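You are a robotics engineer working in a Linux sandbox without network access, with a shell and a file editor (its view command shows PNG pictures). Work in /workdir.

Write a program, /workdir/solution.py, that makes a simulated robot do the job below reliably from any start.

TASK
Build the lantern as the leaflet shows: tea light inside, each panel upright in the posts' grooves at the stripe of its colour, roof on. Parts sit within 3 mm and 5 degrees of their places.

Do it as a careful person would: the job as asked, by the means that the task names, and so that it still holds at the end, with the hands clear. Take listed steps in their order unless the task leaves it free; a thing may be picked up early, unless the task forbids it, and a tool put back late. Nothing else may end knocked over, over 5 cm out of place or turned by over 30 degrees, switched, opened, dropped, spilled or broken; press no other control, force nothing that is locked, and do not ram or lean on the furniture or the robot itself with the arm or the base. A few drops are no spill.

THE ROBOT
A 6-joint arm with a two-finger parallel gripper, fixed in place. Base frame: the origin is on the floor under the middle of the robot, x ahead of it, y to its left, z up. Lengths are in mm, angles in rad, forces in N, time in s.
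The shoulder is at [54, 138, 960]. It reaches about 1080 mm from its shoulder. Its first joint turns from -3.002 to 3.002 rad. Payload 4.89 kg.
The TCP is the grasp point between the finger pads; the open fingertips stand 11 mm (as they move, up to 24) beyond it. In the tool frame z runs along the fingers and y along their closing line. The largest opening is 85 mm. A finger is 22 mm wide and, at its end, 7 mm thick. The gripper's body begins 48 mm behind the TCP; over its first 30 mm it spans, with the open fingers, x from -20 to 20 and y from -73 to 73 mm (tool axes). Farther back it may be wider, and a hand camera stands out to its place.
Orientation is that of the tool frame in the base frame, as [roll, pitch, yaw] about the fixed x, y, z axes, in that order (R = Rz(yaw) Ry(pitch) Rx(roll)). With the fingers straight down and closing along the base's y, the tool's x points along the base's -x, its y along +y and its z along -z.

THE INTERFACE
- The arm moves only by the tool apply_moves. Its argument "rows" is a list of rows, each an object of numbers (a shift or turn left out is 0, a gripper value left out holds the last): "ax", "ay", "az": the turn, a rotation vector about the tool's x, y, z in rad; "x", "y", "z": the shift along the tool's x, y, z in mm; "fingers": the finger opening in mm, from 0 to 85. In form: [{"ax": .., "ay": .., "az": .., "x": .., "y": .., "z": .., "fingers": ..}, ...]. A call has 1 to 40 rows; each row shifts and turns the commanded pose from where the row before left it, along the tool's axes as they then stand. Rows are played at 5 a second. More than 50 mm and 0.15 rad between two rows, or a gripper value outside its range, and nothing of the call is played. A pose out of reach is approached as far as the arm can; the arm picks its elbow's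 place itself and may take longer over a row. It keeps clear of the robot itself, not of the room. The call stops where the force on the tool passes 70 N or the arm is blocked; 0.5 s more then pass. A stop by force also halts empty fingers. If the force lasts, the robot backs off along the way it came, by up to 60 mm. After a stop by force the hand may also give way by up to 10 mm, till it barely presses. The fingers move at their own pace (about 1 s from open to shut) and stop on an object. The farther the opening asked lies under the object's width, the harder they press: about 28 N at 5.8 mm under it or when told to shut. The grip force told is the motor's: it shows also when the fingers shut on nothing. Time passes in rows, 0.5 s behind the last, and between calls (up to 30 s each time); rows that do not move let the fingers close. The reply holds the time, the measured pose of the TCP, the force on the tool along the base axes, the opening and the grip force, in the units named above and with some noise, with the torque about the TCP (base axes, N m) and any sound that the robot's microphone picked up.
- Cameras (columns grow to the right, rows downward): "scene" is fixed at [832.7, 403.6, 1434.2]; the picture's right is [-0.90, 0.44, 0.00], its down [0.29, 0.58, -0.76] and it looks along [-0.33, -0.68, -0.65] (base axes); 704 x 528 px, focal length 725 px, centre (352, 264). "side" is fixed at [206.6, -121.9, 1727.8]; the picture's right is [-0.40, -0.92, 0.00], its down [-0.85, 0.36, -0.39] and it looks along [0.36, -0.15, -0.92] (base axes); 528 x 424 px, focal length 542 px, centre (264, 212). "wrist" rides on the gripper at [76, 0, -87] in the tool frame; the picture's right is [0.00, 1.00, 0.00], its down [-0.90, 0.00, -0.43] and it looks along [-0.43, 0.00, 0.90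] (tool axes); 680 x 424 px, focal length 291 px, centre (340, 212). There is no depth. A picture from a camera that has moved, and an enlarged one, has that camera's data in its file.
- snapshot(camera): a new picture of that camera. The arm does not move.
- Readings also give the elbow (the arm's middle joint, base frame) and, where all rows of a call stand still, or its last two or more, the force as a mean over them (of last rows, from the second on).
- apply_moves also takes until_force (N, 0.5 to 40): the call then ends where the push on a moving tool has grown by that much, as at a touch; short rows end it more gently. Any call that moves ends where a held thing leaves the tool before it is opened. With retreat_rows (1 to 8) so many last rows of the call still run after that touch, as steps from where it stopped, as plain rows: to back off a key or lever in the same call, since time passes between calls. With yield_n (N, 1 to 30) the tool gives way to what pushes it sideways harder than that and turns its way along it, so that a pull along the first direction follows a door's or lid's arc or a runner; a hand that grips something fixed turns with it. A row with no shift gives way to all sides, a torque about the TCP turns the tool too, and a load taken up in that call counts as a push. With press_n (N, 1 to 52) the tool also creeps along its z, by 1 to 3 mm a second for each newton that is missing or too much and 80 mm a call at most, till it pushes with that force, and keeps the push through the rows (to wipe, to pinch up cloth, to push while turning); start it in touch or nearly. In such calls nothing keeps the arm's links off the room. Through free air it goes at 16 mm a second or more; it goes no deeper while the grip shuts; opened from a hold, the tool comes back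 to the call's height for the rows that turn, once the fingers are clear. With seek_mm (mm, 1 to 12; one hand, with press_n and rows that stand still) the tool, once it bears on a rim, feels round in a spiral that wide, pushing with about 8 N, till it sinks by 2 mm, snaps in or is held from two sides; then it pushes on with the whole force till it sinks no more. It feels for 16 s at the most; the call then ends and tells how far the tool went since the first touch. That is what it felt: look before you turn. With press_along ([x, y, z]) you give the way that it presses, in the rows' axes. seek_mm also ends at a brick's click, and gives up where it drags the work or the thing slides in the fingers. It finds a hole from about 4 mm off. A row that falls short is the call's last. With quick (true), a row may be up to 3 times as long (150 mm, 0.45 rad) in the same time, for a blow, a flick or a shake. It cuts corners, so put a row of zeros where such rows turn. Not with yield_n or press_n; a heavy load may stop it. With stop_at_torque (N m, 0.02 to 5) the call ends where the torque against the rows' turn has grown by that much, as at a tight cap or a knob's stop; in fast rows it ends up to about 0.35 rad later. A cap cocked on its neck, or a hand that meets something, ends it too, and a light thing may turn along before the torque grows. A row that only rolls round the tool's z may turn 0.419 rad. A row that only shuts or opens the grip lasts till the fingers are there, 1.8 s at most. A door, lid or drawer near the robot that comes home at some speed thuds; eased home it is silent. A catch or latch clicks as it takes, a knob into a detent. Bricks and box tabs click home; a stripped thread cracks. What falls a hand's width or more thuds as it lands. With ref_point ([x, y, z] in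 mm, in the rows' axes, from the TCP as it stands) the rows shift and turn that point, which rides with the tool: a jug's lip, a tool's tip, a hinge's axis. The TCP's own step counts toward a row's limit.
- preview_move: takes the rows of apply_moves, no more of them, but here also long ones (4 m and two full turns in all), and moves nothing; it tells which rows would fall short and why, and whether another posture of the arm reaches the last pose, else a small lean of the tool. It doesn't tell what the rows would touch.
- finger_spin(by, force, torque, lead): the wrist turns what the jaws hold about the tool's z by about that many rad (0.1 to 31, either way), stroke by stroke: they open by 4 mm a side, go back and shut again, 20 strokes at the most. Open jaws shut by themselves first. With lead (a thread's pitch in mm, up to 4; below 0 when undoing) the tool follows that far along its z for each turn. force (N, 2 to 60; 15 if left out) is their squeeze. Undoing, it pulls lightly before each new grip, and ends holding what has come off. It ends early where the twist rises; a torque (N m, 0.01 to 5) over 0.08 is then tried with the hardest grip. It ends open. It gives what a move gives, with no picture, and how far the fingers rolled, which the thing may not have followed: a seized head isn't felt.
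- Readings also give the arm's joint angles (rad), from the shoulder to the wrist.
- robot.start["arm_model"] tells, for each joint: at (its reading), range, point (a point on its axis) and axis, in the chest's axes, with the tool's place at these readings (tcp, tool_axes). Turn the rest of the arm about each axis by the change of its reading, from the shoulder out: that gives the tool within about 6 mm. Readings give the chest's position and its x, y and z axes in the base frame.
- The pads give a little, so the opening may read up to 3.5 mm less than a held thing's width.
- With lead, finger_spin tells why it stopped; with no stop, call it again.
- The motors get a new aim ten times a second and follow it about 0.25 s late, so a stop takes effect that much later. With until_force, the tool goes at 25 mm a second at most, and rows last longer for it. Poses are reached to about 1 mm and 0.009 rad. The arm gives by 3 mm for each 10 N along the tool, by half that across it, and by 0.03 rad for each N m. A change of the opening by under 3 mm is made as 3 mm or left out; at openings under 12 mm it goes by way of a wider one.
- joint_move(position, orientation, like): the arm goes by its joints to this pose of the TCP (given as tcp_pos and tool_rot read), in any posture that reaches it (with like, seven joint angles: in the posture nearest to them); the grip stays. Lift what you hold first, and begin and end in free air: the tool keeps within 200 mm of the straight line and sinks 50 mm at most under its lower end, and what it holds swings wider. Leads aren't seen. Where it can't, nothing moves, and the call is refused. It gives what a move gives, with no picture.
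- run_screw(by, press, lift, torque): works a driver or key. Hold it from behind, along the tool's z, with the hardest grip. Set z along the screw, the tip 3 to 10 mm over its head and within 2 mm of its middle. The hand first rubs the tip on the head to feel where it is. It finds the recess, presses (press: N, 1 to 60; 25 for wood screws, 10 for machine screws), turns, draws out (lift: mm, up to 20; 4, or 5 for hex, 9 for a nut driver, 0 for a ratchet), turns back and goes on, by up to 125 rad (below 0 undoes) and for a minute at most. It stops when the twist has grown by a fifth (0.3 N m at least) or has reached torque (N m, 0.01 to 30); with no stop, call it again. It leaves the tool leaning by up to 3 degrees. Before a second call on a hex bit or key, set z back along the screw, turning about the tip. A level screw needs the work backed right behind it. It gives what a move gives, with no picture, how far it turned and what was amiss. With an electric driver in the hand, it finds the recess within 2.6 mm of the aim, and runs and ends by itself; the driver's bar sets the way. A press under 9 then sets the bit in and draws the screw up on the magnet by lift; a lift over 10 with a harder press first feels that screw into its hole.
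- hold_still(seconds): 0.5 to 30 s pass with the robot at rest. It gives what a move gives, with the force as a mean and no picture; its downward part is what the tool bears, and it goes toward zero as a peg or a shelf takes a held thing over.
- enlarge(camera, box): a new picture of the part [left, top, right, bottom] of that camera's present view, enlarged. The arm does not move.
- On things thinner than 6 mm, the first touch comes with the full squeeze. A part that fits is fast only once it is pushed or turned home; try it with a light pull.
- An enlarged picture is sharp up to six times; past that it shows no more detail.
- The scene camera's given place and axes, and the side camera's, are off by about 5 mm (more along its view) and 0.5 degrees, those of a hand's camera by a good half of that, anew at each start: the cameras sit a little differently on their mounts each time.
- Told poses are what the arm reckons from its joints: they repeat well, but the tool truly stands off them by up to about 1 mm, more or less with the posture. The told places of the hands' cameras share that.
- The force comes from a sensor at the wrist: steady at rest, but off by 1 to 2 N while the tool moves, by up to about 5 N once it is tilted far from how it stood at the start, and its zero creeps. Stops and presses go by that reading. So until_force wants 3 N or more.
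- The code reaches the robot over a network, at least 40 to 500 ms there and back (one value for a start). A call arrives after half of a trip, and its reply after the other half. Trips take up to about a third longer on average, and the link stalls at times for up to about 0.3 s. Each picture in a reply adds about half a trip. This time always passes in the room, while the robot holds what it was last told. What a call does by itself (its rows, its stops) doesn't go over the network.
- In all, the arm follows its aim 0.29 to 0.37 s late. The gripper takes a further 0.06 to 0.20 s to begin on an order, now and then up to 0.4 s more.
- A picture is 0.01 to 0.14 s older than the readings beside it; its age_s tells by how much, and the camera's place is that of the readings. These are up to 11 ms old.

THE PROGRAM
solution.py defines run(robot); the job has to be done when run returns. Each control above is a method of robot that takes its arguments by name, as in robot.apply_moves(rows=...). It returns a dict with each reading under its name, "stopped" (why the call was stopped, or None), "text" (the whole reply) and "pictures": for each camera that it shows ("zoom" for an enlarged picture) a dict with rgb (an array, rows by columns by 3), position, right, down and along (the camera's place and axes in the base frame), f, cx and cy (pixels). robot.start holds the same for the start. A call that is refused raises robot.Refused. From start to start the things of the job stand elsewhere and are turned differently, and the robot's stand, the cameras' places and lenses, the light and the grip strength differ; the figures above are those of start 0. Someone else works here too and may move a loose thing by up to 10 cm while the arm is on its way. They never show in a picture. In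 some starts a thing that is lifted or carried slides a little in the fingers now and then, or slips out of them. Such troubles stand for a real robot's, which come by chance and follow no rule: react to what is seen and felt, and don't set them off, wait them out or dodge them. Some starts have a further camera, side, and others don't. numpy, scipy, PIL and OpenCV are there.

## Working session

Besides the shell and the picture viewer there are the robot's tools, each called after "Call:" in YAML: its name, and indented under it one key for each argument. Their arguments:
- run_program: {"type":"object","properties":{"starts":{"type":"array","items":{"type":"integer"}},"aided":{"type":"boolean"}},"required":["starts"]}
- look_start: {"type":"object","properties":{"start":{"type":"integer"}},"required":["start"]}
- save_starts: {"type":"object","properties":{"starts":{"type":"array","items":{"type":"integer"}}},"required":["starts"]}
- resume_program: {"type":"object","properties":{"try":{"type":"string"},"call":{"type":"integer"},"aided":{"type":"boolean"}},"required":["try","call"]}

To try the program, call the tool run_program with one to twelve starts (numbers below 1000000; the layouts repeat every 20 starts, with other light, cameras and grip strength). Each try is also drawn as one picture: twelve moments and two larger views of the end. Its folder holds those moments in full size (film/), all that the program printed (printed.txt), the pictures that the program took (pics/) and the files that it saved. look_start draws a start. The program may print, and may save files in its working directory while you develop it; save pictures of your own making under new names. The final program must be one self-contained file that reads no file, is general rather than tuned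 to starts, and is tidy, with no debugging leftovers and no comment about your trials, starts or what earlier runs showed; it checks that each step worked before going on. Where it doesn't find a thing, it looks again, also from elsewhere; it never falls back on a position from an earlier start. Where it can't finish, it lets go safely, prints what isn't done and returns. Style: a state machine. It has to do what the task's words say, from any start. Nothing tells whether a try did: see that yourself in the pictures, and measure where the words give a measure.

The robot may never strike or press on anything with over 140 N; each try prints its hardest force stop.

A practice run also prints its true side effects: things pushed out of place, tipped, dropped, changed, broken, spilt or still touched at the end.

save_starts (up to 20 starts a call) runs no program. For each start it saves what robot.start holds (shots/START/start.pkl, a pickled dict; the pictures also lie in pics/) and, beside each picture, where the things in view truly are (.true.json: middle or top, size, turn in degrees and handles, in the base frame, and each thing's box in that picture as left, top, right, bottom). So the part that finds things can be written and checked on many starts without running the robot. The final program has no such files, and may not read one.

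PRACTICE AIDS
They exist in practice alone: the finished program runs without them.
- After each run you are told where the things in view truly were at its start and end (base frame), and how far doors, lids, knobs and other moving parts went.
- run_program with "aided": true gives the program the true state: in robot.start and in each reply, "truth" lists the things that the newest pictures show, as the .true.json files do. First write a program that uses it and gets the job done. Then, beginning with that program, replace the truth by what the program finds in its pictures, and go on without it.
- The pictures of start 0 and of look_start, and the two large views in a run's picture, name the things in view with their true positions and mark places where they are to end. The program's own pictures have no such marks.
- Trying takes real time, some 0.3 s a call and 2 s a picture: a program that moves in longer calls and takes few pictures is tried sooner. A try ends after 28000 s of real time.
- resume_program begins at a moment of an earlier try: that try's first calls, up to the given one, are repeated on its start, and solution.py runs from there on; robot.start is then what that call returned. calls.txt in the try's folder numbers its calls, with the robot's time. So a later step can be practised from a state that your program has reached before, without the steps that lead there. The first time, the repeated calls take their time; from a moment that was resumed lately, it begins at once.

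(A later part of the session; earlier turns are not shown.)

```bash
cd /workdir && cat src/c_parts.py src/d_arm.py
```

```text
# ---------------------------------------------------------------- the things' shapes

class Shape(NamedTuple):
    """A thing's model, with its origin in the middle of its underside."""
    edges: np.ndarray
    solids: list
    pattern: list = []
    yaws: np.ndarray = np.zeros(1)


def block(half_x, half_y, bottom, top, x=0, y=0, yaw=0):
    return upright(x, y, (bottom + top) / 2, yaw), (half_x, half_y, (top - bottom) / 2)


def oblong(x0, x1, y0, y1, z, spacing):
    return lines([(x0, y0, z), (x1, y0, z), (x1, y1, z), (x0, y1, z)], spacing, closed=True)


def uprights(places, bottom, top, spacing):
    return np.concatenate([lines([(x, y, bottom), (x, y, top)], spacing) for x, y in places])


def disc(radius, bottom, top):
    return [block(0.96 * radius, 0.26 * radius, bottom, top, yaw=yaw) for yaw in np.arange(6) * np.pi / 6]


def combined(shape, members):
    """A shape together with further shapes, given as (pose, shape)."""
    return shape._replace(
        edges=np.concatenate([shape.edges, *(moved(pose, other.edges[::3]) for pose, other in members)]),
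        solids=shape.solids + [solid for pose, other in members for solid in carried(pose, other.solids)],
        pattern=shape.pattern + [(colours, place(pose, inside), place(pose, outside))
                                 for pose, other in members for colours, inside, outside in other.pattern])


COLOURS = ("yellow", "blue", "pink", "green")
SIDES = [upright(yaw=k * QUARTER) for k in range(4)]
DECK, RECESS_FLOOR, SOCKET_FLOOR, SOCKET = 24.0, 18.0, 8.0, 44.8
POST_HEIGHT, PANEL_HEIGHT, PANEL_HALF = 126.0, 109.0, 40.5
EAVES = SOCKET_FLOOR + POST_HEIGHT

STRIPE = grid(57, (-20, 0, 20), DECK)
BASE = Shape(
    edges=np.concatenate([ring(19.6, DECK, 32), all_round(np.concatenate([
        oblong(49.9, 64, -29.85, 29.85, DECK, 3.1),
        oblong(SOCKET - 9.23, SOCKET + 9.23, SOCKET - 9.23, SOCKET + 9.23, DECK, 3.5),
        lines([(63.7, 30, DECK), (63.7, 63.7, DECK), (30, 63.7, DECK)], 3.1)]))]),
    solids=[block(63, 63, 0, DECK - 0.2)],
    pattern=[(("white",), circle(31, DECK), fourfold(grid(80, (-45, 0, 45), DECK)))]
    + [(COLOURS, place(side, STRIPE), place(side, [(38, -12, DECK), (38, 12, DECK), (57, -48, DECK), (57, 48, DECK)]))
       for side in SIDES],
    yaws=np.radians(np.arange(0, 90, 9)))

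TEA_LIGHT = Shape(
    edges=np.concatenate([ring(18.75, 16.5, 64), ring(19.05, 0.6, 64)]),
    solids=disc(18.5, 0, 15.5),
    pattern=[(("cream",), circle(13, 17), circle(29, 9)), (("flame",), grid(0, 0, (23, 26)), circle(14, 17))])

ROOF = Shape(
    edges=np.concatenate([ring(11.9, 48.3, 24), all_round(lines([(59.8, -59.8, 11), (59.8, 59.8, 11), (16, 16, 27)], 4))]),
    solids=[block(59, 59, 0, 10.5), block(35, 35, 0, 19), *disc(11.5, 30, 47.5)],
    pattern=[(("white",), fourfold(grid(50, (-50, -25, 0, 25), 14)), fourfold(grid(73, (-45, -15, 15, 45), 11))),
             (("brown",), circle(5, 48, 4), circle(36, 19))],
    yaws=BASE.yaws)

# A post's grooves are on its +x and +y faces.
POST_TOP = Shape(
    edges=lines([(x, y, POST_HEIGHT) for x, y in [
        (8, -8), (8, -3.2), (4, -3.2), (4, 3.2), (8, 3.2), (8, 8),
        (3.2, 8), (3.2, 4), (-3.2, 4), (-3.2, 8), (-8, 8), (-8, -8)]], 1.2, closed=True),
    solids=[block(8.9, 8.9, 0, POST_HEIGHT - 4.1), block(7.9, 7.9, 0, POST_HEIGHT - 0.1)])
POST = POST_TOP._replace(
    edges=np.concatenate([
        POST_TOP.edges, uprights(grid((-9, 9), (-9, 9)), 2, POST_HEIGHT - 4, 5),
        uprights([(9, -2), (9, 2), (-2, 9), (2, 9)], 2, POST_HEIGHT - 4, 10),
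        all_round(np.concatenate([lines([(9, y, 1.5), (9, y + 6, 1.5)], 1) for y in (-8.5, 2.5)]))]),
    pattern=[(("brown",), grid((-4, 4), (-4, 4), (100, 120)), grid((-28, 28), 0, POST_HEIGHT))])

PANEL = Shape(
    edges=np.concatenate([
        uprights(grid((-PANEL_HALF, PANEL_HALF), (-1.5, 1.5)), 0, PANEL_HEIGHT, 6),
        *(lines([(-PANEL_HALF, y, PANEL_HEIGHT), (PANEL_HALF, y, PANEL_HEIGHT)], 4) for y in (-1.5, 1.5)),
        *(lines([(x, -1, z), (x, 1, z)], 0.3) for x, z in grid((-PANEL_HALF, PANEL_HALF), (0, PANEL_HEIGHT)))]),
    solids=[block(PANEL_HALF - 0.1, 1.4, 0.1, PANEL_HEIGHT - 0.1)],
    pattern=[(COLOURS, grid((-32, 0, 32), 0, (97, 105)), grid((-56, 56), 0, 103))])

HOLDER = Shape(oblong(-83, 83, -97, 97, 26, 5), [block(82.5, 96.5, 0, 25.5)], [], np.radians(np.arange(0, 360, 6)))
POST_SLOTS = [upright(-61, y, 8) for y in (-75, -25, 25, 75)]
PANEL_SLOTS = [frame((29, y, 8), (0.033, 0, 0)) for y in (-60, -20, 20, 60)]


# ---------------------------------------------------------------- the arm

LOW_MARGINS = np.array([0.1, 0.1, 0, 0.35, 0.1, 0.1, 0.25])     # kept from the joints' limits
HIGH_MARGINS = np.array([0.1, 0.1, 0, 0.02, 0.1, 0.1, 0.25])


class Trouble(Exception):
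    """A step did not work out."""


def downward(x=0, y=0, z=0, yaw=0, tilt=0):
    """The tool pointing down with its camera towards yaw, tilted away from the camera's side."""
    return upright(x, y, z, yaw) @ frame(turn=(np.pi, 0, 0)) @ frame(turn=(0, -tilt, 0))


def wrapped(angle):
    return (angle + np.pi) % (2 * np.pi) - np.pi


class Arm:
    """Moves the tool through poses and takes pictures with the hand camera."""

    def __init__(self, robot):
        start = robot.start
        self.robot, self.reading = robot, start
        self.joints = {key: np.array(value, float) for key, value in start["arm_model"].items()}
        self.chest = from_axes(start["chest position"], start["chest axes"])
        self.rest = self.chest @ from_axes(self.joints["tcp"], self.joints["tool_axes"])
        self.root = place(self.chest, self.joints["point"][0])
        self.aim = from_axes(start["tcp_pos"], self.rest[:3, :3].T)
        self.camera = Shot(start["pictures"]["wrist"])
        self.lens = inverse(self.aim) @ self.camera.told
        self.mount = np.eye(4)
        self.wood = None

    @property
    def pose(self):
        return frame(self.reading["tcp_pos"], Rotation.from_euler("xyz", self.reading["tool_rot"]).as_rotvec())

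    @property
    def width(self):
        return self.reading["grip_width"]

    def homeward(self, point):
        """The yaw that points from here to the robot."""
        return np.arctan2(self.root[1] - point[1], self.root[0] - point[0])

    def roll(self, pose):
        """About how far the wrist is rolled from its middle at this pose."""
        return wrapped(self.homeward(origin(pose)) - yaw_of(pose) - 0.25)

    def posture(self, pose):
        """The joint angles for this pose, or None if the arm cannot take it at ease."""
        at, (low, high) = self.joints["at"], self.joints["range"].T
        angles = at.copy()
        angles[0] += wrapped(self.homeward(origin(pose)) - self.homeward(origin(self.rest)))
        angles[-1] = self.roll(pose)
        for _ in range(25):
            link, pivots, axes = self.chest, [], []
            for point, axis, turn in zip(self.joints["point"], self.joints["axis"], angles - at):
                pivots.append(place(link, point))
                axes.append(link[:3, :3] @ axis)
                link = link @ frame(point, axis * turn) @ frame(-point)
            tool = link @ inverse(self.chest) @ self.rest
            error = np.r_[origin(pose) - origin(tool), 300 * turn_of(pose @ inverse(tool))]
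            if length(error) < 0.5:
                angles[-1] = wrapped(angles[-1])
                at_ease = (angles >= low + LOW_MARGINS) & (angles <= high - HIGH_MARGINS)
                return angles if at_ease.all() else None
            slopes = np.c_[np.cross(axes, origin(tool) - np.array(pivots)), 300 * np.array(axes)]
            step = slopes @ np.linalg.solve(slopes.T @ slopes + 100 * np.eye(6), error)
            angles += step / max(1, abs(step).max() / 0.4)
        return None

    def reaches(self, *poses):
        return all(self.posture(pose) is not None for pose in poses)

    def within_reach(self, pose):
        """The pose, drawn towards the robot as far as needed."""
        inward = upright(yaw=self.homeward(origin(pose)))[:3, 0]
        for distance in range(0, 400, 20):
            if self.reaches(frame(distance * inward) @ pose):
                return frame(distance * inward) @ pose
        raise Trouble("a place is out of reach")

    def rows_to(self, goal, pace):
        """Rows along a straight line, turning the way round that the wrist allows."""
        start = self.aim
        swing = wrapped(self.homeward(origin(goal)) - self.homeward(origin(start))) + self.roll(start) - self.roll(goal)
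        tilt = turn_of(inverse(upright(yaw=swing) @ start) @ goal)
        way = origin(goal) - origin(start)
        count = int(max(length(way) / pace, (abs(swing) + length(tilt)) / min(0.14, pace / 100))) + 1
        rows = []
        for share in np.arange(1, count + 1) / count:
            pose = upright(yaw=swing * share) @ start @ frame(turn=tilt * share)
            pose[:3, 3] = origin(start) + way * share
            step = inverse(self.aim) @ pose
            shift, turn = origin(step).round(1), turn_of(step).round(3)
            self.aim = self.aim @ frame(shift, turn)
            rows.append(dict(zip(("x", "y", "z", "ax", "ay", "az"), np.r_[shift, turn].tolist())))
        return rows

    def play(self, rows, **options):
        """Plays rows and keeps the commanded pose in step; tells whether all were played."""
        for first in range(0, len(rows), 40):
            self.reading = self.robot.apply_moves(rows=rows[first:first + 40], **options)
            if self.reading["stopped"]:
                self.aim = self.pose
                return False
        distance, angle = gap(self.aim, self.pose)
        trust = 0.1 if distance < 1.5 and angle < 0.012 else 1.0 if distance > 6 or angle > 0.05 else 0.3
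        drift = inverse(self.aim) @ self.pose
        self.aim = self.aim @ frame(trust * origin(drift), trust * turn_of(drift))
        return True

    def move(self, *goals, pace=45, opening=None):
        """Goes through free air, with a short rest at each goal."""
        rows = [row for goal in goals for row in self.rows_to(goal, pace) + [{"x": 0.0}]]
        if opening is not None:
            rows[0]["fingers"] = opening
        if not self.play(rows) or gap(self.pose, goals[-1])[0] > 6:
            raise Trouble(f"the arm did not get there ({self.reading['stopped']})")

    def feel(self, *goals, force, pace=5):
        """Goes slowly through the goals; tells whether it met nothing on the way."""
        return self.play([row for goal in goals for row in self.rows_to(goal, pace)], until_force=force)

    def travel(self, goal, height, opening=None):
        """Goes to the goal by way of this height."""
        if gap(self.aim, goal)[0] < 1 and gap(self.aim, goal)[1] < 0.01 and opening is None:
            return
        corners = [lifted(pose, height - pose[2, 3]) for pose in (self.aim, goal) if pose[2, 3] < height - 1]
        self.move(*corners, goal, opening=opening)

    def grip(self, opening):
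        self.play([{"fingers": opening}, {"x": 0.0}])

    def look(self, points=None, margin=0):
        """A picture of the hand camera, enlarged to these points and margin mm round them."""
        if points is None:
            picture = self.robot.snapshot(camera="wrist")["pictures"]["wrist"]
        else:
            self.camera.eye = self.pose @ self.lens @ self.mount
            pixels, size = self.camera.project(points), self.camera.size
            pads = margin * self.camera.scale(points)[:, None]
            low, high = (pixels - pads).min(0).clip(0, size), (pixels + pads).max(0).clip(0, size)
            span = size * np.clip(((high - low) / size).max(), 1 / 6, 1)
            corner = ((low + high - span) / 2).clip(0, size - span)
            box = np.r_[corner, corner + span].round().astype(int).tolist()
            picture = self.robot.enlarge(camera="wrist", box=box)["pictures"]["zoom"]
        shot = Shot(picture, self.mount, self.wood)
        shot.tool = shot.told @ inverse(self.lens)
        shot.covers = carried(shot.tool, self.hand())
        return shot

    def hand(self):
        """The gripper as boxes in the tool frame."""
        half = self.width / 2
        return [block(20, 42, -130, -48)] + [solid for side in (-1, 1) for solid in (
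            block(12.5, 8, -20, 25, y=side * (half + 8)), block(20, 26, -90, -18, y=side * (half + 27)))]


def clearance(tool, opening, solids):
    """How far the hand stays from these boxes."""
    half = opening / 2
    balls = np.array([(0, 0, -105, 40), (82, 0, -97, 24), (-45, 0, -100, 22), (0, 0, -165, 48),
                      *[(x, side * y, z, radius) for side in (-1, 1) for x, y, z, radius in [
                          (-5, half + 4, 18, 6), (5, half + 4, 18, 6), (0, half + 4, 0, 12),
                          (0, half + 22, -28, 11), (0, half / 2 + 40, -50, 12), (0, half / 4 + 52, -70, 13)]]])
    centres = place(tool, balls[:, :3])
    return min((np.min(np.linalg.norm((abs(place(inverse(pose), centres)) - size).clip(0), axis=1) - balls[:, 3])
                for pose, size in solids), default=np.inf)
```

```bash
cd /workdir && cat src/e_job.py
```

```text
# ---------------------------------------------------------------- the parts

class Part:
    """A loose part. Grips are tool poses in its frame, seats its poses in the base's frame."""
    slot = None         # its pose in the holder, while it stands there
    pose = None         # its pose in the room, as last seen
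    seat = None         # its pose in the lantern, once it is there
    colour = None

    def way_in(self, seat):
        """The poses that lead from just over the seat to just past it."""
        return [lifted(seat, -1.5)]


class TeaLight(Part):
    name, shape, width, opening, depth, view = "tea light", TEA_LIGHT, 38, 58, DECK - RECESS_FLOOR, 50
    grips = [downward(z=33, yaw=yaw) for yaw in np.arange(12) * np.pi / 6]

    def seats(self, lantern):
        return [upright(z=RECESS_FLOOR, yaw=yaw) for yaw in np.arange(12) * np.pi / 6]


class Post(Part):
    name, shape, width, opening, depth, view = "post", POST, 18, 32, DECK - SOCKET_FLOOR, 58
    grips = [downward(z=POST_HEIGHT - 15, yaw=k * QUARTER, tilt=tilt) for k in range(4) for tilt in (0, 0.15, 0.3)]

    def seats(self, lantern):
        return lantern.free([side @ upright(-SOCKET, -SOCKET, SOCKET_FLOOR) for side in SIDES])


class Panel(Part):
    shape, width, opening, depth, view = PANEL, 3, 20, EAVES - DECK, 70
    grips = [downward(z=PANEL_HEIGHT - 13, yaw=yaw) for yaw in (0, np.pi)]

    @property
    def name(self):
        return f"{self.colour} panel"

    def seats(self, lantern):
        return [lantern.sides[self.colour] @ upright(SOCKET, 0, DECK, yaw) for yaw in (QUARTER, -QUARTER)]

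    def way_in(self, seat):
        """One corner goes first and leans its post aside, which makes room for the other."""
        def cornered(shift, height, tilt):
            return seat @ frame((PANEL_HALF + shift, 0, self.depth + height), (0, tilt, 0)) @ frame((-PANEL_HALF, 0, 0))
        return [cornered(-1.7, 4, 0.07), cornered(-1.7, -3, 0.07), cornered(1.3, -3, 0.07), cornered(1.3, -6, 0),
                cornered(0, -12, 0), lifted(seat, -1.5)]


class Roof(Part):
    name, shape, width, opening, depth, view = "roof", ROOF, 24, 46, 6, 85
    grips = [downward(z=58, yaw=k * np.pi / 4) for k in range(8)]

    def seats(self, lantern):
        return [side @ upright(z=EAVES - self.depth) for side in SIDES]


class Lantern:
    """The base with the parts that are fitted so far."""

    def __init__(self, parts):
        self.parts, self.pose, self.sides = parts, None, {}

    @property
    def shape(self):
        return combined(BASE, [(part.seat, part.shape) for part in self.parts if part.seat is not None])

    def free(self, seats):
        taken = [part.seat for part in self.parts if part.seat is not None]
        return [seat for seat in seats if all(gap(seat, other)[0] > 5 for other in taken)]


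class Holder:
    """The holder with the parts that still stand in it."""

    def __init__(self, parts):
        self.parts, self.pose = parts, None

    @property
    def shape(self):
        return combined(HOLDER, [(part.slot, part.shape) for part in self.parts if part.slot is not None])


def matched_colours(shot, patches, solids=()):
    """One colour for each patch of points, all different, and the weakest match's share."""
    shares = np.nan_to_num([[shot.share(colour, patch, solids) for colour in COLOURS] for patch in patches])
    rows, columns = linear_sum_assignment(-shares)
    return [COLOURS[column] for column in columns], shares[rows, columns].min()


# ---------------------------------------------------------------- the job

GOOD_FIT = 0.55
SURVEY_HEIGHT, CARRY_HEIGHT, EMPTY_HEIGHT = 365, 280, 215       # of the tool, over the table


class Job:
    """A state machine: each state is a method that returns the next one."""

    def __init__(self, robot):
        self.robot, self.arm = robot, Arm(robot)
        self.posts, self.panels = [Post() for _ in POST_SLOTS], [Panel() for _ in PANEL_SLOTS]
        for part, slot in zip(self.posts + self.panels, POST_SLOTS + PANEL_SLOTS):
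            part.slot = slot
        self.parts = [TeaLight(), *self.posts, *self.panels, Roof()]
        self.lantern, self.holder = Lantern(self.parts), Holder(self.parts)
        self.table = self.part = self.held = self.seat = None
        self.troubles = 0

    def run(self):
        state = self.find_base
        while state:
            print(f"{self.arm.reading['t']:6.1f} {state.__name__} {self.part.name if self.part else ''}")
            try:
                state = state()
            except Trouble as trouble:
                print("TROUBLE", trouble)
                self.troubles += 1
                state = self.recover if self.troubles < 5 else None

    # -- finding things

    def solids(self, *without):
        things = [thing for thing in (self.lantern, self.holder) if thing.pose is not None and thing not in without]
        return [solid for thing in things for solid in carried(thing.pose, thing.shape.solids)]

    def viewpoints(self, point, height):
        """Poses that overlook the table round a point."""
        home = upright(point[0], point[1], height, self.arm.homeward(point))
        for shift in [(70, 0), (-60, 170), (-60, -170), (170, 170), (170, -170), (-130, 0)]:
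            spot = place(home, (*shift, 0))
            yield self.arm.within_reach(downward(*spot, self.arm.homeward(spot)))

    def spot(self, shot, shape, near, levels):
        """The pose of a thing that shows in this picture, checked in an enlarged one, or None."""
        cell = 3 if shape is TEA_LIGHT else 4
        candidates = [found for level in levels for found in search(shot, shape.pattern, level, near, 480, shape.yaws, cell)]
        for score, guess in sorted(candidates, key=lambda found: -found[0])[:3]:
            if score > 0.45:
                close = self.arm.look(place(guess, shape.edges[:, 0]), 30)
                quality, pose = measure(close, shape, guess, 24 if len(shape.yaws) > 10 else 12, rise=2)
                if quality > GOOD_FIT:
                    return pose
        return None

    def find(self, thing):
        near = origin(self.lantern.pose if thing.pose is None else thing.pose)
        for viewpoint in self.viewpoints(near, self.table + SURVEY_HEIGHT):
            self.arm.travel(viewpoint, self.table + CARRY_HEIGHT)
            thing.pose = self.spot(self.arm.look(), thing.shape, near, [self.table])
            if thing.pose is not None:
                return
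        raise Trouble("not found")

    # -- states

    def find_base(self):
        start = origin(self.arm.aim)
        levels = start[2] - np.arange(150, 451, 30)
        scene = Shot(self.robot.snapshot(camera="scene")["pictures"]["scene"])
        found = [search(scene, BASE.pattern, level, self.arm.root + (480, 0, 0), 640, BASE.yaws, 4, 1)[0] for level in levels]
        scores = np.array([score for score, _ in found])
        near = np.mean([origin(pose) for score, pose in found if score > scores.max() - 0.05], axis=0)
        height = max(start[2], near[2] + SURVEY_HEIGHT)
        for viewpoint in self.viewpoints(near, height):
            self.arm.travel(viewpoint, height)
            shot = self.arm.look()
            self.arm.wood = shot.wood_chroma()
            found = [search(shot, BASE.pattern, level, near, 400, BASE.yaws, 3, 1)[0] for level in levels]
            found = sorted(found, key=lambda item: -item[0])[:3]
            if found[0][0] > 0.6:
                close = self.arm.look(place(found[0][1], BASE.edges[:, 0]), 30)
                quality, pose = best_of(measure(close, BASE, guess, 10, rise=30) for _, guess in found)
                if quality > GOOD_FIT:
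                    self.lantern.pose, self.table = pose, pose[2, 3]
                    return self.calibrate
        raise Trouble("the base is not to be seen")

    def calibrate(self):
        """Finds how the hand camera sits from views of the base at several angles."""
        arm, base = self.arm, self.lantern.pose
        deck, shots = place(base, (0, 0, DECK)), []
        for yaw, roll, pitch in [(-1.75, 0, 0), (0, 0.38, 0), (0, 0, -0.42), (0, 0, 0), (0, -0.38, 0), (1.75, 0, 0)]:
            view = downward(*deck, arm.homeward(deck) + yaw) @ frame(turn=(roll, pitch, 0)) @ frame((15, 0, -150))
            arm.travel(view, self.table)
            shots.append(arm.look(place(base, BASE.edges[:, 0]), 25))
            base = measure(shots[-1], BASE, base, 16, rise=3)[1] if len(shots) == 1 else base
        mount = arm.mount
        for reaches in [(8, 6, 4, 3, 2), (1.5, 1, 0.7, 0.5, 0.5)]:
            for shot in shots:
                shot.eye = shot.told @ mount
            views = [(shot, shot.sees(place(base, BASE.edges[:, 0]))) for shot in shots]

            def model(x):
                return moved(base @ frame(x[:3], x[3:6]), BASE.edges), [s.eye @ frame(x[6:9], x[9:]) for s in shots]

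            x, quality = adjust(views, model, [10, 10, 10, 0, 0, 0.03, 3, 3, 3, 0.006, 0.006, 0.006], reaches)
            base, mount = base @ frame(x[:3], x[3:6]), mount @ frame(x[6:9], x[9:])
        colours, share = matched_colours(shots[3], [place(base @ side, STRIPE) for side in SIDES])
        print("calib", quality, origin(base), colours, share)
        if quality < 0.8 or share < 0.5:
            raise Trouble("the base does not look as it should")
        arm.mount, self.lantern.pose, self.table = mount, base, base[2, 3]
        self.lantern.sides = dict(zip(colours, SIDES))
        return self.survey

    def survey(self):
        """Finds the holder and which colour each panel in it has."""
        self.find(self.holder)
        middle = origin(self.holder.pose)
        view = downward(*middle[:2], self.table + CARRY_HEIGHT, self.arm.homeward(middle)) @ frame((30, 0, 0))
        self.arm.travel(self.arm.within_reach(view), self.table + CARRY_HEIGHT)
        shape = self.holder.shape
        shot = self.arm.look(place(self.holder.pose, shape.edges[:, 0]), 15)
        quality, self.holder.pose = measure(shot, shape, self.holder.pose, 12)
        faces = grid(np.arange(-36, 37, 6), (-1.5, 1.5), (103, 107))
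        colours, share = matched_colours(shot, [place(self.holder.pose @ panel.slot, faces) for panel in self.panels],
                                         self.solids())
        print("holder", quality, colours, share)
        if quality < GOOD_FIT or share < 0.3:
            raise Trouble("the holder does not look as it should")
        for panel, colour in zip(self.panels, colours):
            panel.colour = colour
        return self.choose

    def choose(self):
        """Takes up the next part in the leaflet's order, the farthest post first."""
        def order(part):
            if isinstance(part, Post):
                return 1, -length(origin(self.holder.pose @ part.slot) - self.arm.root)
            if isinstance(part, Panel):
                return 2, COLOURS.index(part.colour)
            return 0 if isinstance(part, TeaLight) else 3, 0

        self.part = min((part for part in self.parts if part.seat is None), key=order, default=None)
        return self.approach if self.part else self.finish

    def plan(self, part, pose):
        """The easiest grip and seat that the arm reaches with room for the hand."""
        arm, height = self.arm, self.table + CARRY_HEIGHT
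        loose = [other for other in self.parts if other.slot is not None and other is not part]
        solids = self.solids(self.holder) + [solid for other in loose
                                             for solid in carried(self.holder.pose @ other.slot, other.shape.solids)]

        def effort(option):
            taking, giving = pose @ option[0], self.lantern.pose @ option[1] @ option[0]
            room = min(clearance(taking, part.opening, solids), 20)
            return abs(arm.roll(taking)) + 0.4 * abs(arm.roll(giving)) + 3 * (np.pi - lean_of(taking)) - 0.3 * room

        for grip, seat in sorted(product(part.grips, part.seats(self.lantern)), key=effort):
            ends = pose @ grip, self.lantern.pose @ seat @ grip
            tops = [lifted(end, height - end[2, 3]) for end in ends]
            if isinstance(part, (Roof, TeaLight)):
                tops[0] = lifted(ends[0], 40)
            if arm.reaches(*ends, *tops):
                return grip, seat
        raise Trouble("the part is out of reach")

    def approach(self):
        """Goes over the part and measures it from close by."""
        arm, part = self.arm, self.part
        if part.slot is not None:
            part.pose = self.holder.pose @ part.slot
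        elif part.pose is None:
            self.find(part)
        grip, _ = self.plan(part, part.pose)
        arm.travel(arm.within_reach(lifted(part.pose @ grip, part.view)), self.table + EMPTY_HEIGHT, part.opening)
        if part.slot is None:
            shot = arm.look(place(part.pose, part.shape.edges[:, 0]), 15)
            quality, part.pose = measure(shot, part.shape, part.pose, 10, self.solids())
            if quality < GOOD_FIT:
                print("MOVED", quality)
                self.find(part)
                return self.approach
        else:
            quality, self.holder.pose = measure(arm.look(), self.holder.shape, self.holder.pose, 8)
            print("holder", quality)
            if quality < 0.45:
                print("MOVED", quality)
                self.find(self.holder)
                return self.approach
            quality, part.pose = self.measure_standing(part, self.holder.pose @ part.slot)
        print("part", quality, origin(part.pose), lean_of(part.pose))
        if quality < GOOD_FIT:
            raise Trouble("the part is not where it was")
        return self.grasp

    def measure_standing(self, part, guess):
        """The (quality, pose) of a post or a panel that stands near the guess and may lean."""
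        edges = part.shape.edges[:, 0]
        shot = self.arm.look(place(guess, edges[edges[:, 2] > 100]), 8)
        if isinstance(part, Post):
            leans = np.linspace(-0.03, 0.03, 9)
            offsets, spread = grid(0, 0, 0, leans, leans, 0), (0.3, 0.3, 0.3, 0.01, 0.01, 0.02)
            guess = sweep(shot, POST, guess, offsets, 1)[0]
            rated = [fit([shot], POST_TOP, guess @ side, spread, (1.2, 0.8, 0.5, 0.4)) for side in SIDES]
            print("grooves", [round(q, 2) for q, _ in rated])
            return fit([shot], POST, best_of(rated)[1], spread, (0.8, 0.5, 0.4))
        offsets = grid(np.arange(-3, 3.1, 1), 0, 0, np.linspace(-0.08, 0.08, 25), 0, (-0.015, 0, 0.015))
        return fit([shot], PANEL, sweep(shot, PANEL, guess, offsets, 1)[0], (1, 0.5, 0.3, 0.02, 0.003, 0.02), (1.2, 0.8, 0.5, 0.4))

    def grasp(self):
        arm, part = self.arm, self.part
        grip, self.seat = self.plan(part, part.pose)
        tool = part.pose @ grip
        if gap(arm.aim, tool)[1] > 0.1:
            arm.travel(lifted(tool, part.view), self.table + EMPTY_HEIGHT)
        arm.move(part.pose @ frame((0, 0, part.view - 12)) @ grip)
        if not arm.feel(tool, force=8):
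            raise Trouble("the fingers met something")
        arm.grip(0)
        print("width", arm.width, arm.reading["finger_force"], origin(inverse(arm.pose) @ part.pose))
        if not part.width - 3.5 < arm.width < part.width + 1.5 or arm.width < 1:
            raise Trouble("the fingers missed the part")
        self.held = inverse(arm.pose) @ part.pose
        if not arm.feel(part.pose @ frame((0, 0, 24)) @ grip, force=15):
            raise Trouble("the part does not come free")
        part.slot = None
        return self.carry

    def carry(self):
        arm, part, height = self.arm, self.part, self.table + CARRY_HEIGHT
        self.measure_held("lifted")
        top = lifted(arm.aim, height - arm.aim[2, 3])
        arm.move(arm.within_reach(top))
        self.measure_held("top")
        over = lifted(self.lantern.pose @ self.seat, part.depth + 14) @ inverse(self.held)
        arm.move(lifted(over, height - over[2, 3]))
        self.measure_held("across")
        over = lifted(self.lantern.pose @ self.seat, part.depth + 14) @ inverse(self.held)
        if isinstance(part, Roof):
            over = lifted(over, 20) @ frame((-70, 0, 0))
        arm.move(over)
        return self.align

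    def measure_held(self, tag, closely=False):
        """Measures how the part sits in the fingers, where it may have slid and swung."""
        arm, part = self.arm, self.part
        points = part.shape.edges[:, 0]
        pose = arm.pose @ self.held
        shot = arm.look(np.vstack([place(pose, points), place(lifted(pose, -20), points)]), 10)
        pivot = downward(*place(shot.tool, (0, 0, 8)), yaw_of(shot.tool))
        offsets = grid(np.arange(-6, 6.1, 1.5), 0, np.arange(-3, 40, 1.5), 0, np.linspace(-0.24, 0.24, 41), 0)
        guess = shot.tool @ self.held
        spread = (2, 0.3, 2, 0.004, 0.02, 0.004)
        starts = [guess, *sweep(shot, part.shape, guess, offsets, 1.5, pivot=pivot, count=3)]
        quality, pose = best_of(fit([shot], part.shape, start, spread, (2, 1.5, 1, 0.7, 0.5, 0.4), pivot=pivot) for start in starts)
        if closely and isinstance(part, (Post, Panel)):
            front = points[place(inverse(shot.tool) @ pose, points)[:, 0] > place(inverse(shot.tool) @ pose, (0, 0, 50))[0] - 10]
            shots = [arm.look(place(pose, front[end]), 4) for end in (front[:, 2] < 10, front[:, 2] > 100)]
            rough = quality, pose
            quality, pose = fit(shots, part.shape, pose, spread, (1, 0.7, 0.5, 0.4, 0.3), pivot=pivot)
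            print("   rough", round(rough[0], 2), origin(inverse(rough[1]) @ pose).round(2), turn_of(inverse(rough[1]) @ pose).round(4))
        change = inverse(pivot) @ pose @ inverse(guess) @ pivot
        print("   held", tag, round(quality, 2), origin(change).round(2), turn_of(change).round(4), arm.width, "SLID" * (length(origin(change)) > 2.5))
        if quality < 0.3:
            raise Trouble("the part does not sit in the fingers as it did")
        self.held = inverse(shot.tool) @ pose

    def align(self):
        """Measures the part in the fingers and the lantern under it."""
        arm, part, lantern = self.arm, self.part, self.lantern
        self.measure_held("over", closely=True)
        shot = arm.look(place(lantern.pose, lantern.shape.edges[:, 0]), 10)
        quality, seen = measure(shot, lantern.shape, lantern.pose, 6, carried(shot.tool @ self.held, part.shape.solids))
        print("lantern", round(quality, 2), (origin(seen) - origin(lantern.pose)).round(2))
        if quality < 0.45:
            raise Trouble("MOVED the lantern is not where it was")
        lantern.pose = seen
        return self.insert

    def recover(self):
        arm = self.arm
        if self.part is None or arm.width < 1 or arm.reading["finger_force"] < 5:
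            self.arm.move(self.arm.within_reach(lifted(self.arm.aim, 100)))
            arm.look()
            self.robot.snapshot(camera="scene")
            return None
        arm.move(lifted(arm.aim, 15))
        return self.align

    def insert(self):
        arm, part = self.arm, self.part
        seat = self.lantern.pose @ self.seat
        arm.move(lifted(seat, part.depth + 8) @ inverse(self.held))
        print("over", origin(inverse(seat) @ arm.pose @ self.held).round(2))
        free = arm.feel(*(pose @ inverse(self.held) for pose in part.way_in(seat)), force=6, pace=3)
        left = origin(inverse(seat) @ arm.pose @ self.held)
        print("in", free, left.round(2), arm.reading["force"])
        if left[2] > 2.5:
            raise Trouble("the part does not go in")
        return self.release

    def release(self):
        arm, part = self.arm, self.part
        arm.grip(part.opening)
        arm.move(lifted(arm.aim, part.view))
        guess = self.lantern.pose @ self.seat
        if isinstance(part, (Post, Panel)):
            quality, pose = self.measure_standing(part, guess)
        else:
            shot = arm.look(place(guess, part.shape.edges[:, 0]), 10)
            quality, pose = measure(shot, part.shape, guess, 4, self.solids(), rise=3)
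        print("check", quality, origin(inverse(guess) @ pose).round(2), turn_of(inverse(guess) @ pose).round(3))
        part.seat = self.seat
        return self.choose

    def finish(self):
        self.arm.move(self.arm.within_reach(lifted(self.arm.aim, 60)))
        print("The lantern is built.")


def run(robot):
    Job(robot).run()
```

```bash
cd /workdir && cat dev/hook.py dev/lib.py dev/replay.py dev/calls.py dev/h1.py dev/h2.py; ls runs; ls runs/* | head -50; ls start0 start0/pics
```

```text
# ======== dev hook
import pickle as _pk, traceback as _tb, os as _os
_LOG=[];_FITS=[]
class _Rec:
    def __init__(s,r): s._r=r; s.start=r.start; s.Refused=r.Refused; s.n=0
    def __getattr__(s,k):
        f=getattr(s._r,k)
        def g(**kw):
            r=f(**kw); s.n+=1; _LOG.append((k,kw,r))
            if r.get('stopped'): print('   [%d] STOP'%s.n,r['stopped'].split(';')[0][:110].replace('the force on the tool changed by as much as was asked','touch'),r.get('force'),r.get('grip_width'))
            for key in r:
                if key not in _KEYS and 'times;' not in key and not key.startswith('stopped'): print('   [%d] KEY'%s.n,key,str(r[key])[:200])
            return r
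        return g
_KEYS={'taken','mean force','t','tcp_pos','tool_rot','force','ft_torque','grip_width','finger_force','joint angles','chest position','chest axes','stopped','text','pictures','elbow','truth',"joints allow a turn about the tool's z of"}
_run=run
def run(robot):
    np.set_printoptions(suppress=True,linewidth=200,precision=3)
    import io,contextlib
    out=io.StringIO()
    with contextlib.redirect_stdout(out):
        try: _run(_Rec(robot))
        except Exception: print(_tb.format_exc()[-900:])
    open('out.txt','w').write(out.getvalue()); print(out.getvalue().splitlines()[-1][:200])
    _pk.dump((dict(robot.start),_LOG),open('log.pkl','wb'))
import pickle,glob,sys,time
sys.path.insert(0,'/workdir/dev')
exec(''.join(open(f).read() for f in sorted(glob.glob('/workdir/src/[a-e]_*.py'))))
from mont import mont
from layouts import layout
np.set_printoptions(suppress=True,linewidth=200,precision=3)
def tp(t,z=None): return upright(*t['centre'][:2],t['foot_top_z'][0] if z is None else z,np.radians(t['yaw']))
def draw(im,sh,pts,col=(255,0,0),r=1):
    for u in sh.project(pts):
        if np.all(np.abs(u)<5000):
            if r: cv2.circle(im,tuple(np.rint(u).astype(int).tolist()),r,col,-1)
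            elif 0<=u[0]<im.shape[1]-1 and 0<=u[1]<im.shape[0]-1: im[int(round(u[1])),int(round(u[0]))]=col
    return im
"""replay(run) feeds a try's logged replies to the present code and records every fit."""
exec(open('/workdir/dev/lib.py').read())
class End(Exception): pass
class Replay:
    class Refused(Exception): pass
    def __init__(s,run):
        s.start,s.log=pickle.load(open(f'/workdir/runs/{run}/log.pkl','rb')); s.n=0
    def __getattr__(s,k):
        def g(**kw):
            if s.n>=len(s.log) or s.log[s.n][0]!=k: raise End(f'call {s.n+1} {k}')
            s.n+=1; return s.log[s.n-1][2]
        return g
FITS=[];_fit=fit;ROBOT=[None]
def fit(shots,shape,guess,spread,reaches,solids=(),pivot=None):
    q,p=_fit(shots,shape,guess,spread,reaches,solids,pivot)
    FITS.append(dict(call=ROBOT[0].n if ROBOT[0] else 0,shots=shots,shape=shape,guess=guess,spread=spread,reaches=reaches,solids=solids,pivot=pivot,q=q,pose=p)); return q,p
def replay(run,quiet=True):
    import io,contextlib
    FITS.clear();ROBOT[0]=r=Replay(run);job=Job(r)
    with contextlib.redirect_stdout(io.StringIO() if quiet else sys.stdout):
        try: job.run()
        except (End,Trouble) as e: print('replay ended',repr(e))
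    return job
def overlay(f,guess=False,k=0,gamma=.7):
    sh=f['shots'][k];im=(255*(sh.rgb/255)**gamma).astype(np.uint8)
    pts=f['shape'].edges[:,0];seen=sh.sees(place(f['guess'],pts),[*f['solids'],*carried(f['guess'],f['shape'].solids)])
    if guess: draw(im,sh,place(f['guess'],pts[seen]),(0,255,255))
    draw(im,sh,place(f["pose"],pts[seen]),r=0 if f["shape"] is PANEL else 1)
    cv2.putText(im,'%d q%.2f'%(f['call'],f['q']),(4,20),0,.7,(0,255,0),2);return im
def best_fits(calls=None):
    out={}
    for f in FITS:
        if calls is None or f['call'] in calls:
            if f['call'] not in out or f['q']>=out[f['call']]['q']: out[f['call']]=f
    return list(out.values())
if __name__=='__main__':
    replay(sys.argv[1],len(sys.argv)>2)
    if len(sys.argv)>2:
        fs=best_fits([int(a) for a in sys.argv[2:]]);mont([overlay(f,True) for f in fs],'/workdir/pics/a.png',min(2 if len(fs)<5 else 3,len(fs)),1 if len(fs)<5 else .8)
import pickle,sys,numpy as np
st,log=pickle.load(open(f'/workdir/runs/{sys.argv[1]}/log.pkl','rb'))
a,b=int(sys.argv[2]),int(sys.argv[3])
for i,(k,kw,r) in enumerate(log,1):
    if a<=i<=b:
        if 'tcp_pos' in r: print(i,k,len(kw.get('rows',[])),{x:y for x,y in kw.items() if x!='rows'},r['t'],r['tcp_pos'],'F',r['force'],r.get('mean force'),'T',r['ft_torque'],'w',r['grip_width'],r['finger_force'],(r['stopped'] or '')[:90])
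        else: print(i,k,kw)
exec(open('/workdir/dev/replay.py').read().split("if __name__")[0])
import re
def held_shots(run):
    """(name, nominal held, shot) for the overview pictures of held parts"""
    st,log=pickle.load(open(f'/workdir/runs/{run}/log.pkl','rb'))
    out=[]
    class J(Job):
        def measure_held(s,tag,closely=False):
            a=s.arm;sh=a.look()  if False else a.look(np.zeros((1,3)))
            if tag=='lifted': s.nom=s.held
            out.append((s.part,s.nom,sh,tag,ROBOT[0].n))
            if closely and isinstance(s.part,(Post,Panel)): a.look(np.zeros((1,3)));a.look(np.zeros((1,3)))
        def insert(s):
            s.arm.play([{}]);s.arm.play([{}])
            k=ROBOT[0].log[ROBOT[0].n][1]
            while 'until_force' in k: s.arm.play([{}]);k=ROBOT[0].log[ROBOT[0].n][1]
            if 'fingers' in k['rows'][0]: return s.release
            s.arm.play([{}]);return s.align
    Arm.move=lambda s,*g,**k:s.play([{}]*len([r for x in g for r in s.rows_to(x,45)+[0]]))
    ROBOT[0]=r=Replay(run);job=J(r)
    import io,contextlib
    with contextlib.redirect_stdout(io.StringIO()):
        try: job.run()
        except (End,Trouble,IndexError) as e: print('ended',repr(e),file=sys.stderr)
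    return out
if __name__=='__main__':
    D=[]
    for s in range(6):
        for part,nom,sh,tag,n in held_shots(f'012_start{s}'):
            D.append(dict(run=s,kind=type(part).__name__,colour=part.colour,nom=nom,sh=sh.__dict__,tag=tag,n=n))
    pickle.dump(D,open('dev/held.pkl','wb'));print(len(D))
exec(open('/workdir/dev/replay.py').read().split("if __name__")[0])
D=pickle.load(open('dev/held.pkl','rb'));ims=[]
for d in D:
    if d['kind'] not in sys.argv[1:]: continue
    sh=Shot.__new__(Shot);sh.__dict__.update(d['sh']);shape=dict(TeaLight=TEA_LIGHT,Post=POST,Panel=PANEL,Roof=ROOF)[d['kind']]
    t0=time.time()
    pivot=downward(*place(sh.tool,(0,0,8)),yaw_of(sh.tool));guess=sh.tool@d['nom'];spread=(2,.3,2,.004,.02,.004)
    if shape is PANEL:
        off=grid(np.arange(-6,6.1,.5),0,np.arange(-3,36,.5),0,np.linspace(-.3,.3,121),0)
        poses=pivot@frame(off[:,:3],off[:,3:])@inverse(pivot)@guess
        near=np.sign(d['nom'][0,0])*PANEL_HALF
        starts=[trace_strip(sh,d['colour'],np.array([(near,0,0),(near,0,109),(-near,0,109)]),poses,(off[:,0]/5)**2+.01*abs(off[:,2])+abs(off[:,4]))]
        reaches=(1,.7,.5,.4)
    else:
        off=grid(np.arange(-6,6.1,1.5),0,np.arange(-3,40,1.5),0,np.linspace(-.24,.24,41),0)
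        starts=sweep(sh,shape,guess,off,1.5,pivot=pivot,count=4);reaches=(2,1.5,1,.7,.5,.4)
    FITS.clear();R=[fit([sh],shape,s,spread,reaches,pivot=pivot) for s in starts];q,p=best_of(R)
    ch=inverse(pivot)@p@inverse(guess)@pivot
    print(d['run'],d['n'],d['tag'],round(q,2),origin(ch).round(2),turn_of(ch).round(3),[round(r[0],2) for r in R],round(time.time()-t0,1))
    f=max(FITS,key=lambda f:f['q']);f['call']=d['n'];ims.append(overlay(f))
pickle.dump(ims,open('dev/ims.pkl','wb'))
002_start3
003_start0
004_start0
005_start0
006_start0
007_start0
008_start3
009_start20
009_start21
009_start22
009_start23
009_start24
009_start25
009_start26
009_start27
009_start28
009_start29
010_start0
010_start3
011_start0
012_start0
012_start1
012_start2
012_start3
012_start4
012_start5
runs/002_start3:
calls.txt
film
film.png
pics
printed.txt
solution.py

runs/003_start0:
calls.txt
film
film.png
pics
printed.txt
solution.py

runs/004_start0:
calls.txt
film
film.png
log.pkl
pics
printed.txt
solution.py

runs/005_start0:
calls.txt
film
film.png
log.pkl
pics
printed.txt
solution.py

runs/006_start0:
calls.txt
film
film.png
pics
printed.txt
solution.py

runs/007_start0:
calls.txt
film
film.png
log.pkl
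pics
printed.txt
solution.py
start0:
pics

start0/pics:
000_scene.json
000_scene.png
000_side.json
000_side.png
000_wrist.json
000_wrist.png
```

View /workdir/start0/pics/000_scene.png

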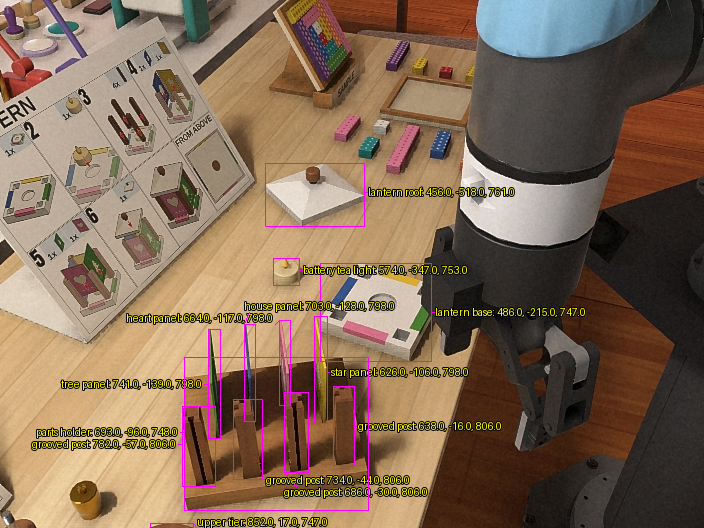

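```bash
cd /workdir && cat runs/012_start0/out.txt | head -120; cat shots/0/pics/000_scene.true.json | head -c 3500
```

```text
   0.0 find_base 
   5.1 calibrate 
calib 0.9719387755102041 [ 485.898 -216.961  735.906] ['pink', 'green', 'yellow', 'blue'] 1.0
  27.9 survey 
holder 0.8253164556962025 ['yellow', 'pink', 'blue', 'green'] 0.8829774260520935
  37.1 choose 
  37.1 approach tea light
part 0.845360824742268 [ 574.399 -349.465  735.899] 0.0
  44.2 grasp tea light
width 36.4 27.1 [ 0.657 -0.168 33.601]
  52.3 carry tea light
   held lifted 0.81 [ 0.38 -0.52  0.76] [ 0.002 -0.012 -0.   ] 36.4 
   held top 0.83 [ 0.26 -0.07 -0.29] [-0.    -0.013 -0.   ] 36.4 
   held across 0.79 [ 0.14 -0.02 -0.01] [-0.    -0.009 -0.   ] 36.4 
  60.1 align tea light
   held over 0.84 [-0.04  0.01  0.21] [0.    0.001 0.   ] 36.4 
lantern 0.96 [-0.07  0.05 -0.26]
  60.1 insert tea light
over [ 0.16 -0.68 13.4 ]
in True [-0.03 -0.72 -0.2 ] [-0.7, 0.2, 3.5]
  64.6 release tea light
check 0.890625 [ 0.11 -0.48  1.06] [0. 0. 0.]
  67.9 choose tea light
  67.9 approach post
holder 0.7722007722007722
grooves [0.64, 0.75, 0.62, 0.41]
part 0.8875 [782.747 -59.147 742.753] 0.002082232013382923
  72.2 grasp post
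width 18.0 27.6 [  0.162   0.056 111.047]
  81.2 carry post
   held lifted 0.85 [-0.71 -0.87  0.46] [-0.001 -0.003 -0.001] 18.0 
   held top 0.99 [-0.28 -0.12  0.28] [-0.002  0.003 -0.001] 18.0 
   held across 0.97 [-0.32  0.02  0.4 ] [ 0.     0.003 -0.   ] 18.0 
  89.5 align post
   rough 1.0 [-0.12 -0.08  0.08] [-0.001  0.     0.001]
   held over 0.96 [ 0.21 -0.02 -0.18] [ 0.001 -0.    -0.002] 18.0 
lantern 0.94 [-0.52  0.53  0.29]
  89.5 insert post
over [ 0.64  0.07 24.17]
in True [ 0.77  0.22 -1.53] [0.6, -0.7, -0.1]
  95.3 release post
grooves [0.52, 0.48, 0.41, 0.44]
check 0.65 [ 0.01  0.01 -0.19] [-0.002 -0.001  0.009]
  98.3 choose post
  98.3 approach post
holder 0.7697594501718213
grooves [0.66, 0.5, 0.39, 0.62]
part 0.8125 [734.644 -44.912 742.623] 0.0036029660789336374
 102.5 grasp post
width 18.0 27.9 [  0.318   0.761 110.379]
 111.3 carry post
   held lifted 0.36 [ 3.5  -0.26 -3.27] [ 0.001 -0.041 -0.   ] 18.0 SLID
   held top 0.63 [-1.03 -0.44 -2.9 ] [-0.001  0.059 -0.001] 18.0 SLID
   held across 0.64 [-3.43 -0.63  6.09] [ 0.001  0.013 -0.001] 18.0 SLID
 119.1 align post
   rough 0.97 [ 0.08  0.13 -0.27] [-0.001 -0.     0.001]
   held over 0.86 [ 0.33 -0.31 10.9 ] [-0.002 -0.041 -0.001] 18.0 SLID
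lantern 0.84 [ 1.14 -0.48 -0.2 ]
 119.1 insert post
over [-0.13  0.02 23.69]
in True [-0.22  0.22 -1.21] [0.4, -0.4, -0.5]
 125.1 release post
grooves [0.55, 0.36, 0.31, 0.45]
check 0.5875 [-0.08 -0.   -0.19] [ 0.003 -0.001 -0.008]
 128.2 choose post
 128.2 approach post
holder 0.79296875
grooves [0.3, 0.62, 0.69, 0.5]
part 0.8181818181818182 [686.671 -31.313 742.71 ] 0.0021247065110125635
 131.8 grasp post
width 18.0 28.5 [  0.559  -0.355 111.089]
 140.5 carry post
   held lifted 0.84 [-0.95 -0.7   0.95] [-0.004 -0.001 -0.001] 18.0 
   held top 0.9 [-0.21 -0.06  0.2 ] [-0.001  0.002 -0.   ] 18.0 
   held across 0.93 [-0.08 -0.02  0.08] [-0.     0.001 -0.   ] 18.0 
 148.6 align post
   rough 0.9 [-0.11 -0.03  0.21] [-0.001  0.001  0.   ]
   held over 0.85 [ 0.09  0.01 -0.19] [ 0.001 -0.001 -0.001] 18.0 
lantern 0.8 [-1.59 -0.46  0.15]
 148.6 insert post
over [ 0.07 -1.08 24.38]
in True [ 0.17 -0.67 -1.22] [0.8, -0.3, -0.3]
 154.6 release post
grooves [0.5, 0.42, 0.27, 0.38]
check 0.6590909090909091 [ 0.01  0.05 -0.24] [-0.002  0.001  0.005]
 157.8 choose post
 157.8 approach post
holder 0.8433734939759037
grooves [0.67, 0.47, 0.28, 0.52]
part 0.7875 [638.501 -17.472 742.649] 0.0030339825738314183
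 161.5 grasp post
width 18.0 27.9 [  0.231   0.35  111.352]
 170.2 carry post
   held lifted 0.72 [-0.94 -0.89  0.28] [-0.001 -0.003 -0.   ] 18.0 
   held top 0.95 [-0.34 -0.25  0.42] [-0.003  0.002 -0.   ] 18.0 
   held across 0.88 [ 0.09  0.   -0.09] [-0.  0. -0.] 18.0 
 179.8 align post
   rough 0.93 [ 0.14 -0.05 -0.03] [-0.001 -0.001  0.   ]
   held over 0.83 [ 0.16 -0.05 -0.17] [ 0.001 -0.    -0.001] 18.0 
lantern 0.93 [ 1.11 -0.08 -0.17]
 179.8 insert post
over [ 0.41 -0.47 23.9 ]
in True [ 0.11 -0.61 -1.11] [0.3, 0.1, 0.0]
 185.8 release post
grooves [0.66, 0.48, 0.33, 0.45]
check 0.65 [-0.06 -0.05 -0.22] [-0.     0.001 -0.005]
 189.1 choose post
 189.1 approach yellow panel
holder 0.8672566371681416
part 0.8488372093023255 [ 628.079 -108.44   743.289] 0.03632257124035413
 192.4 grasp yellow panel
width 2.7 22.4 [-0.264 -0.195 95.393]
 201.8 carry yellow panel
   held lifted 0.64 [ 4.4   0.29 38.43] [-0.001 -0.24   0.001] 2.7 SLID
   held top 0.55 [ 5.1   0.2  16.25] [-0.001 -0.208  0.001] 2.7 SLID
   held across 0.67 [ 5.85  0.21 -2.32] [-0.001 -0.136  0.   ] 2.7 SLID
 209.9 align yellow panel
   rough 0.8 [-0.14  0.01 -0.26] [-0.    -0.001  0.001]
   held over 0.7 [-0.36  0.16 -0.85] [-0.001  0.002 -0.   ] 2.7 
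lantern 0.76 [-0.09  1.06  1.07]
{"time_s": 0.0, "things": [{"name": "lantern base", "centre": [486.0, -215.0, 747.0], "size": [128.0, 128.0, 24.0], "yaw": 130.0, "tilt": 0, "foot_top_z": [735.0, 759.0], "box": [320, 263, 431, 361]}, {"name": "grooved post", "centre": [638.0, -16.0, 806.0], "size": [18.0, 18.0, 126.0], "yaw": -106.0, "tilt": 0, "foot_top_z": [743.0, 869.0], "box": [333, 386, 354, 465]}, {"name": "grooved post", "centre": [734.0, -44.0, 806.0], "size": [18.0, 18.0, 126.0], "yaw": -106.0, "tilt": 0, "foot_top_z": [743.0, 869.0], "box": [233, 399, 262, 479]}, {"name": "grooved post", "centre": [686.0, -30.0, 806.0], "size": [18.0, 18.0, 126.0], "yaw": 74.0, "tilt": 0, "foot_top_z": [743.0, 869.0], "box": [284, 392, 308, 472]}, {"name": "grooved post", "centre": [782.0, -57.0, 806.0], "size": [18.0, 18.0, 126.0], "yaw": -16.0, "tilt": 0, "foot_top_z": [743.0, 869.0], "box": [182, 406, 215, 486]}, {"name": "heart panel", "centre": [664.0, -117.0, 798.0], "size": [81.0, 3.0, 109.0], "yaw": -106.0, "tilt": 2, "foot_top_z": [743.0, 852.0], "box": [279, 320, 290, 405]}, {"name": "tree panel", "centre": [741.0, -139.0, 798.0], "size": [81.0, 3.0, 109.0], "yaw": -106.0, "tilt": 2, "foot_top_z": [743.0, 852.0], "box": [208, 329, 220, 438]}, {"name": "star panel", "centre": [626.0, -106.0, 798.0], "size": [81.0, 3.0, 109.0], "yaw": -106.0, "tilt": 2, "foot_top_z": [743.0, 852.0], "box": [314, 316, 327, 423]}, {"name": "house panel", "centre": [703.0, -128.0, 798.0], "size": [81.0, 3.0, 109.0], "yaw": -106.0, "tilt": 2, "foot_top_z": [743.0, 852.0], "box": [244, 324, 255, 421]}, {"name": "battery tea light", "centre": [574.0, -347.0, 753.0], "size": [38.0, 38.0, 36.0], "yaw": 91.0, "tilt": 0, "foot_top_z": [735.0, 771.0], "box": [273, 258, 299, 285]}, {"name": "lantern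 roof", "centre": [456.0, -518.0, 761.0], "size": [119.0, 119.0, 52.0], "yaw": 99.0, "tilt": 0, "foot_top_z": [735.0, 787.0], "box": [265, 163, 364, 226]}, {"name": "pincushion top", "centre": [742.0, 85.0, 754.0], "size": [48.0, 48.0, 39.0], "yaw": 45.0, "tilt": 0, "foot_top_z": [735.0, 774.0]}, {"name": "china thimble", "centre": [799.0, 141.0, 747.0], "size": [18.0, 18.0, 24.0], "yaw": -135.0, "tilt": 0, "foot_top_z": [735.0, 758.0]}, {"name": "parts holder", "centre": [693.0, -96.0, 748.0], "size": [166.0, 194.0, 26.0], "yaw": -106.0, "tilt": 0, "foot_top_z": [735.0, 761.0], "box": [184, 357, 368, 510]}, {"name": "upper tier", "centre": [852.0, 17.0, 747.0], "size": [110.0, 110.0, 25.0], "yaw": -135.0, "tilt": 0, "foot_top_z": [735.0, 760.0], "box": [150, 523, 193, 528]}]}
```

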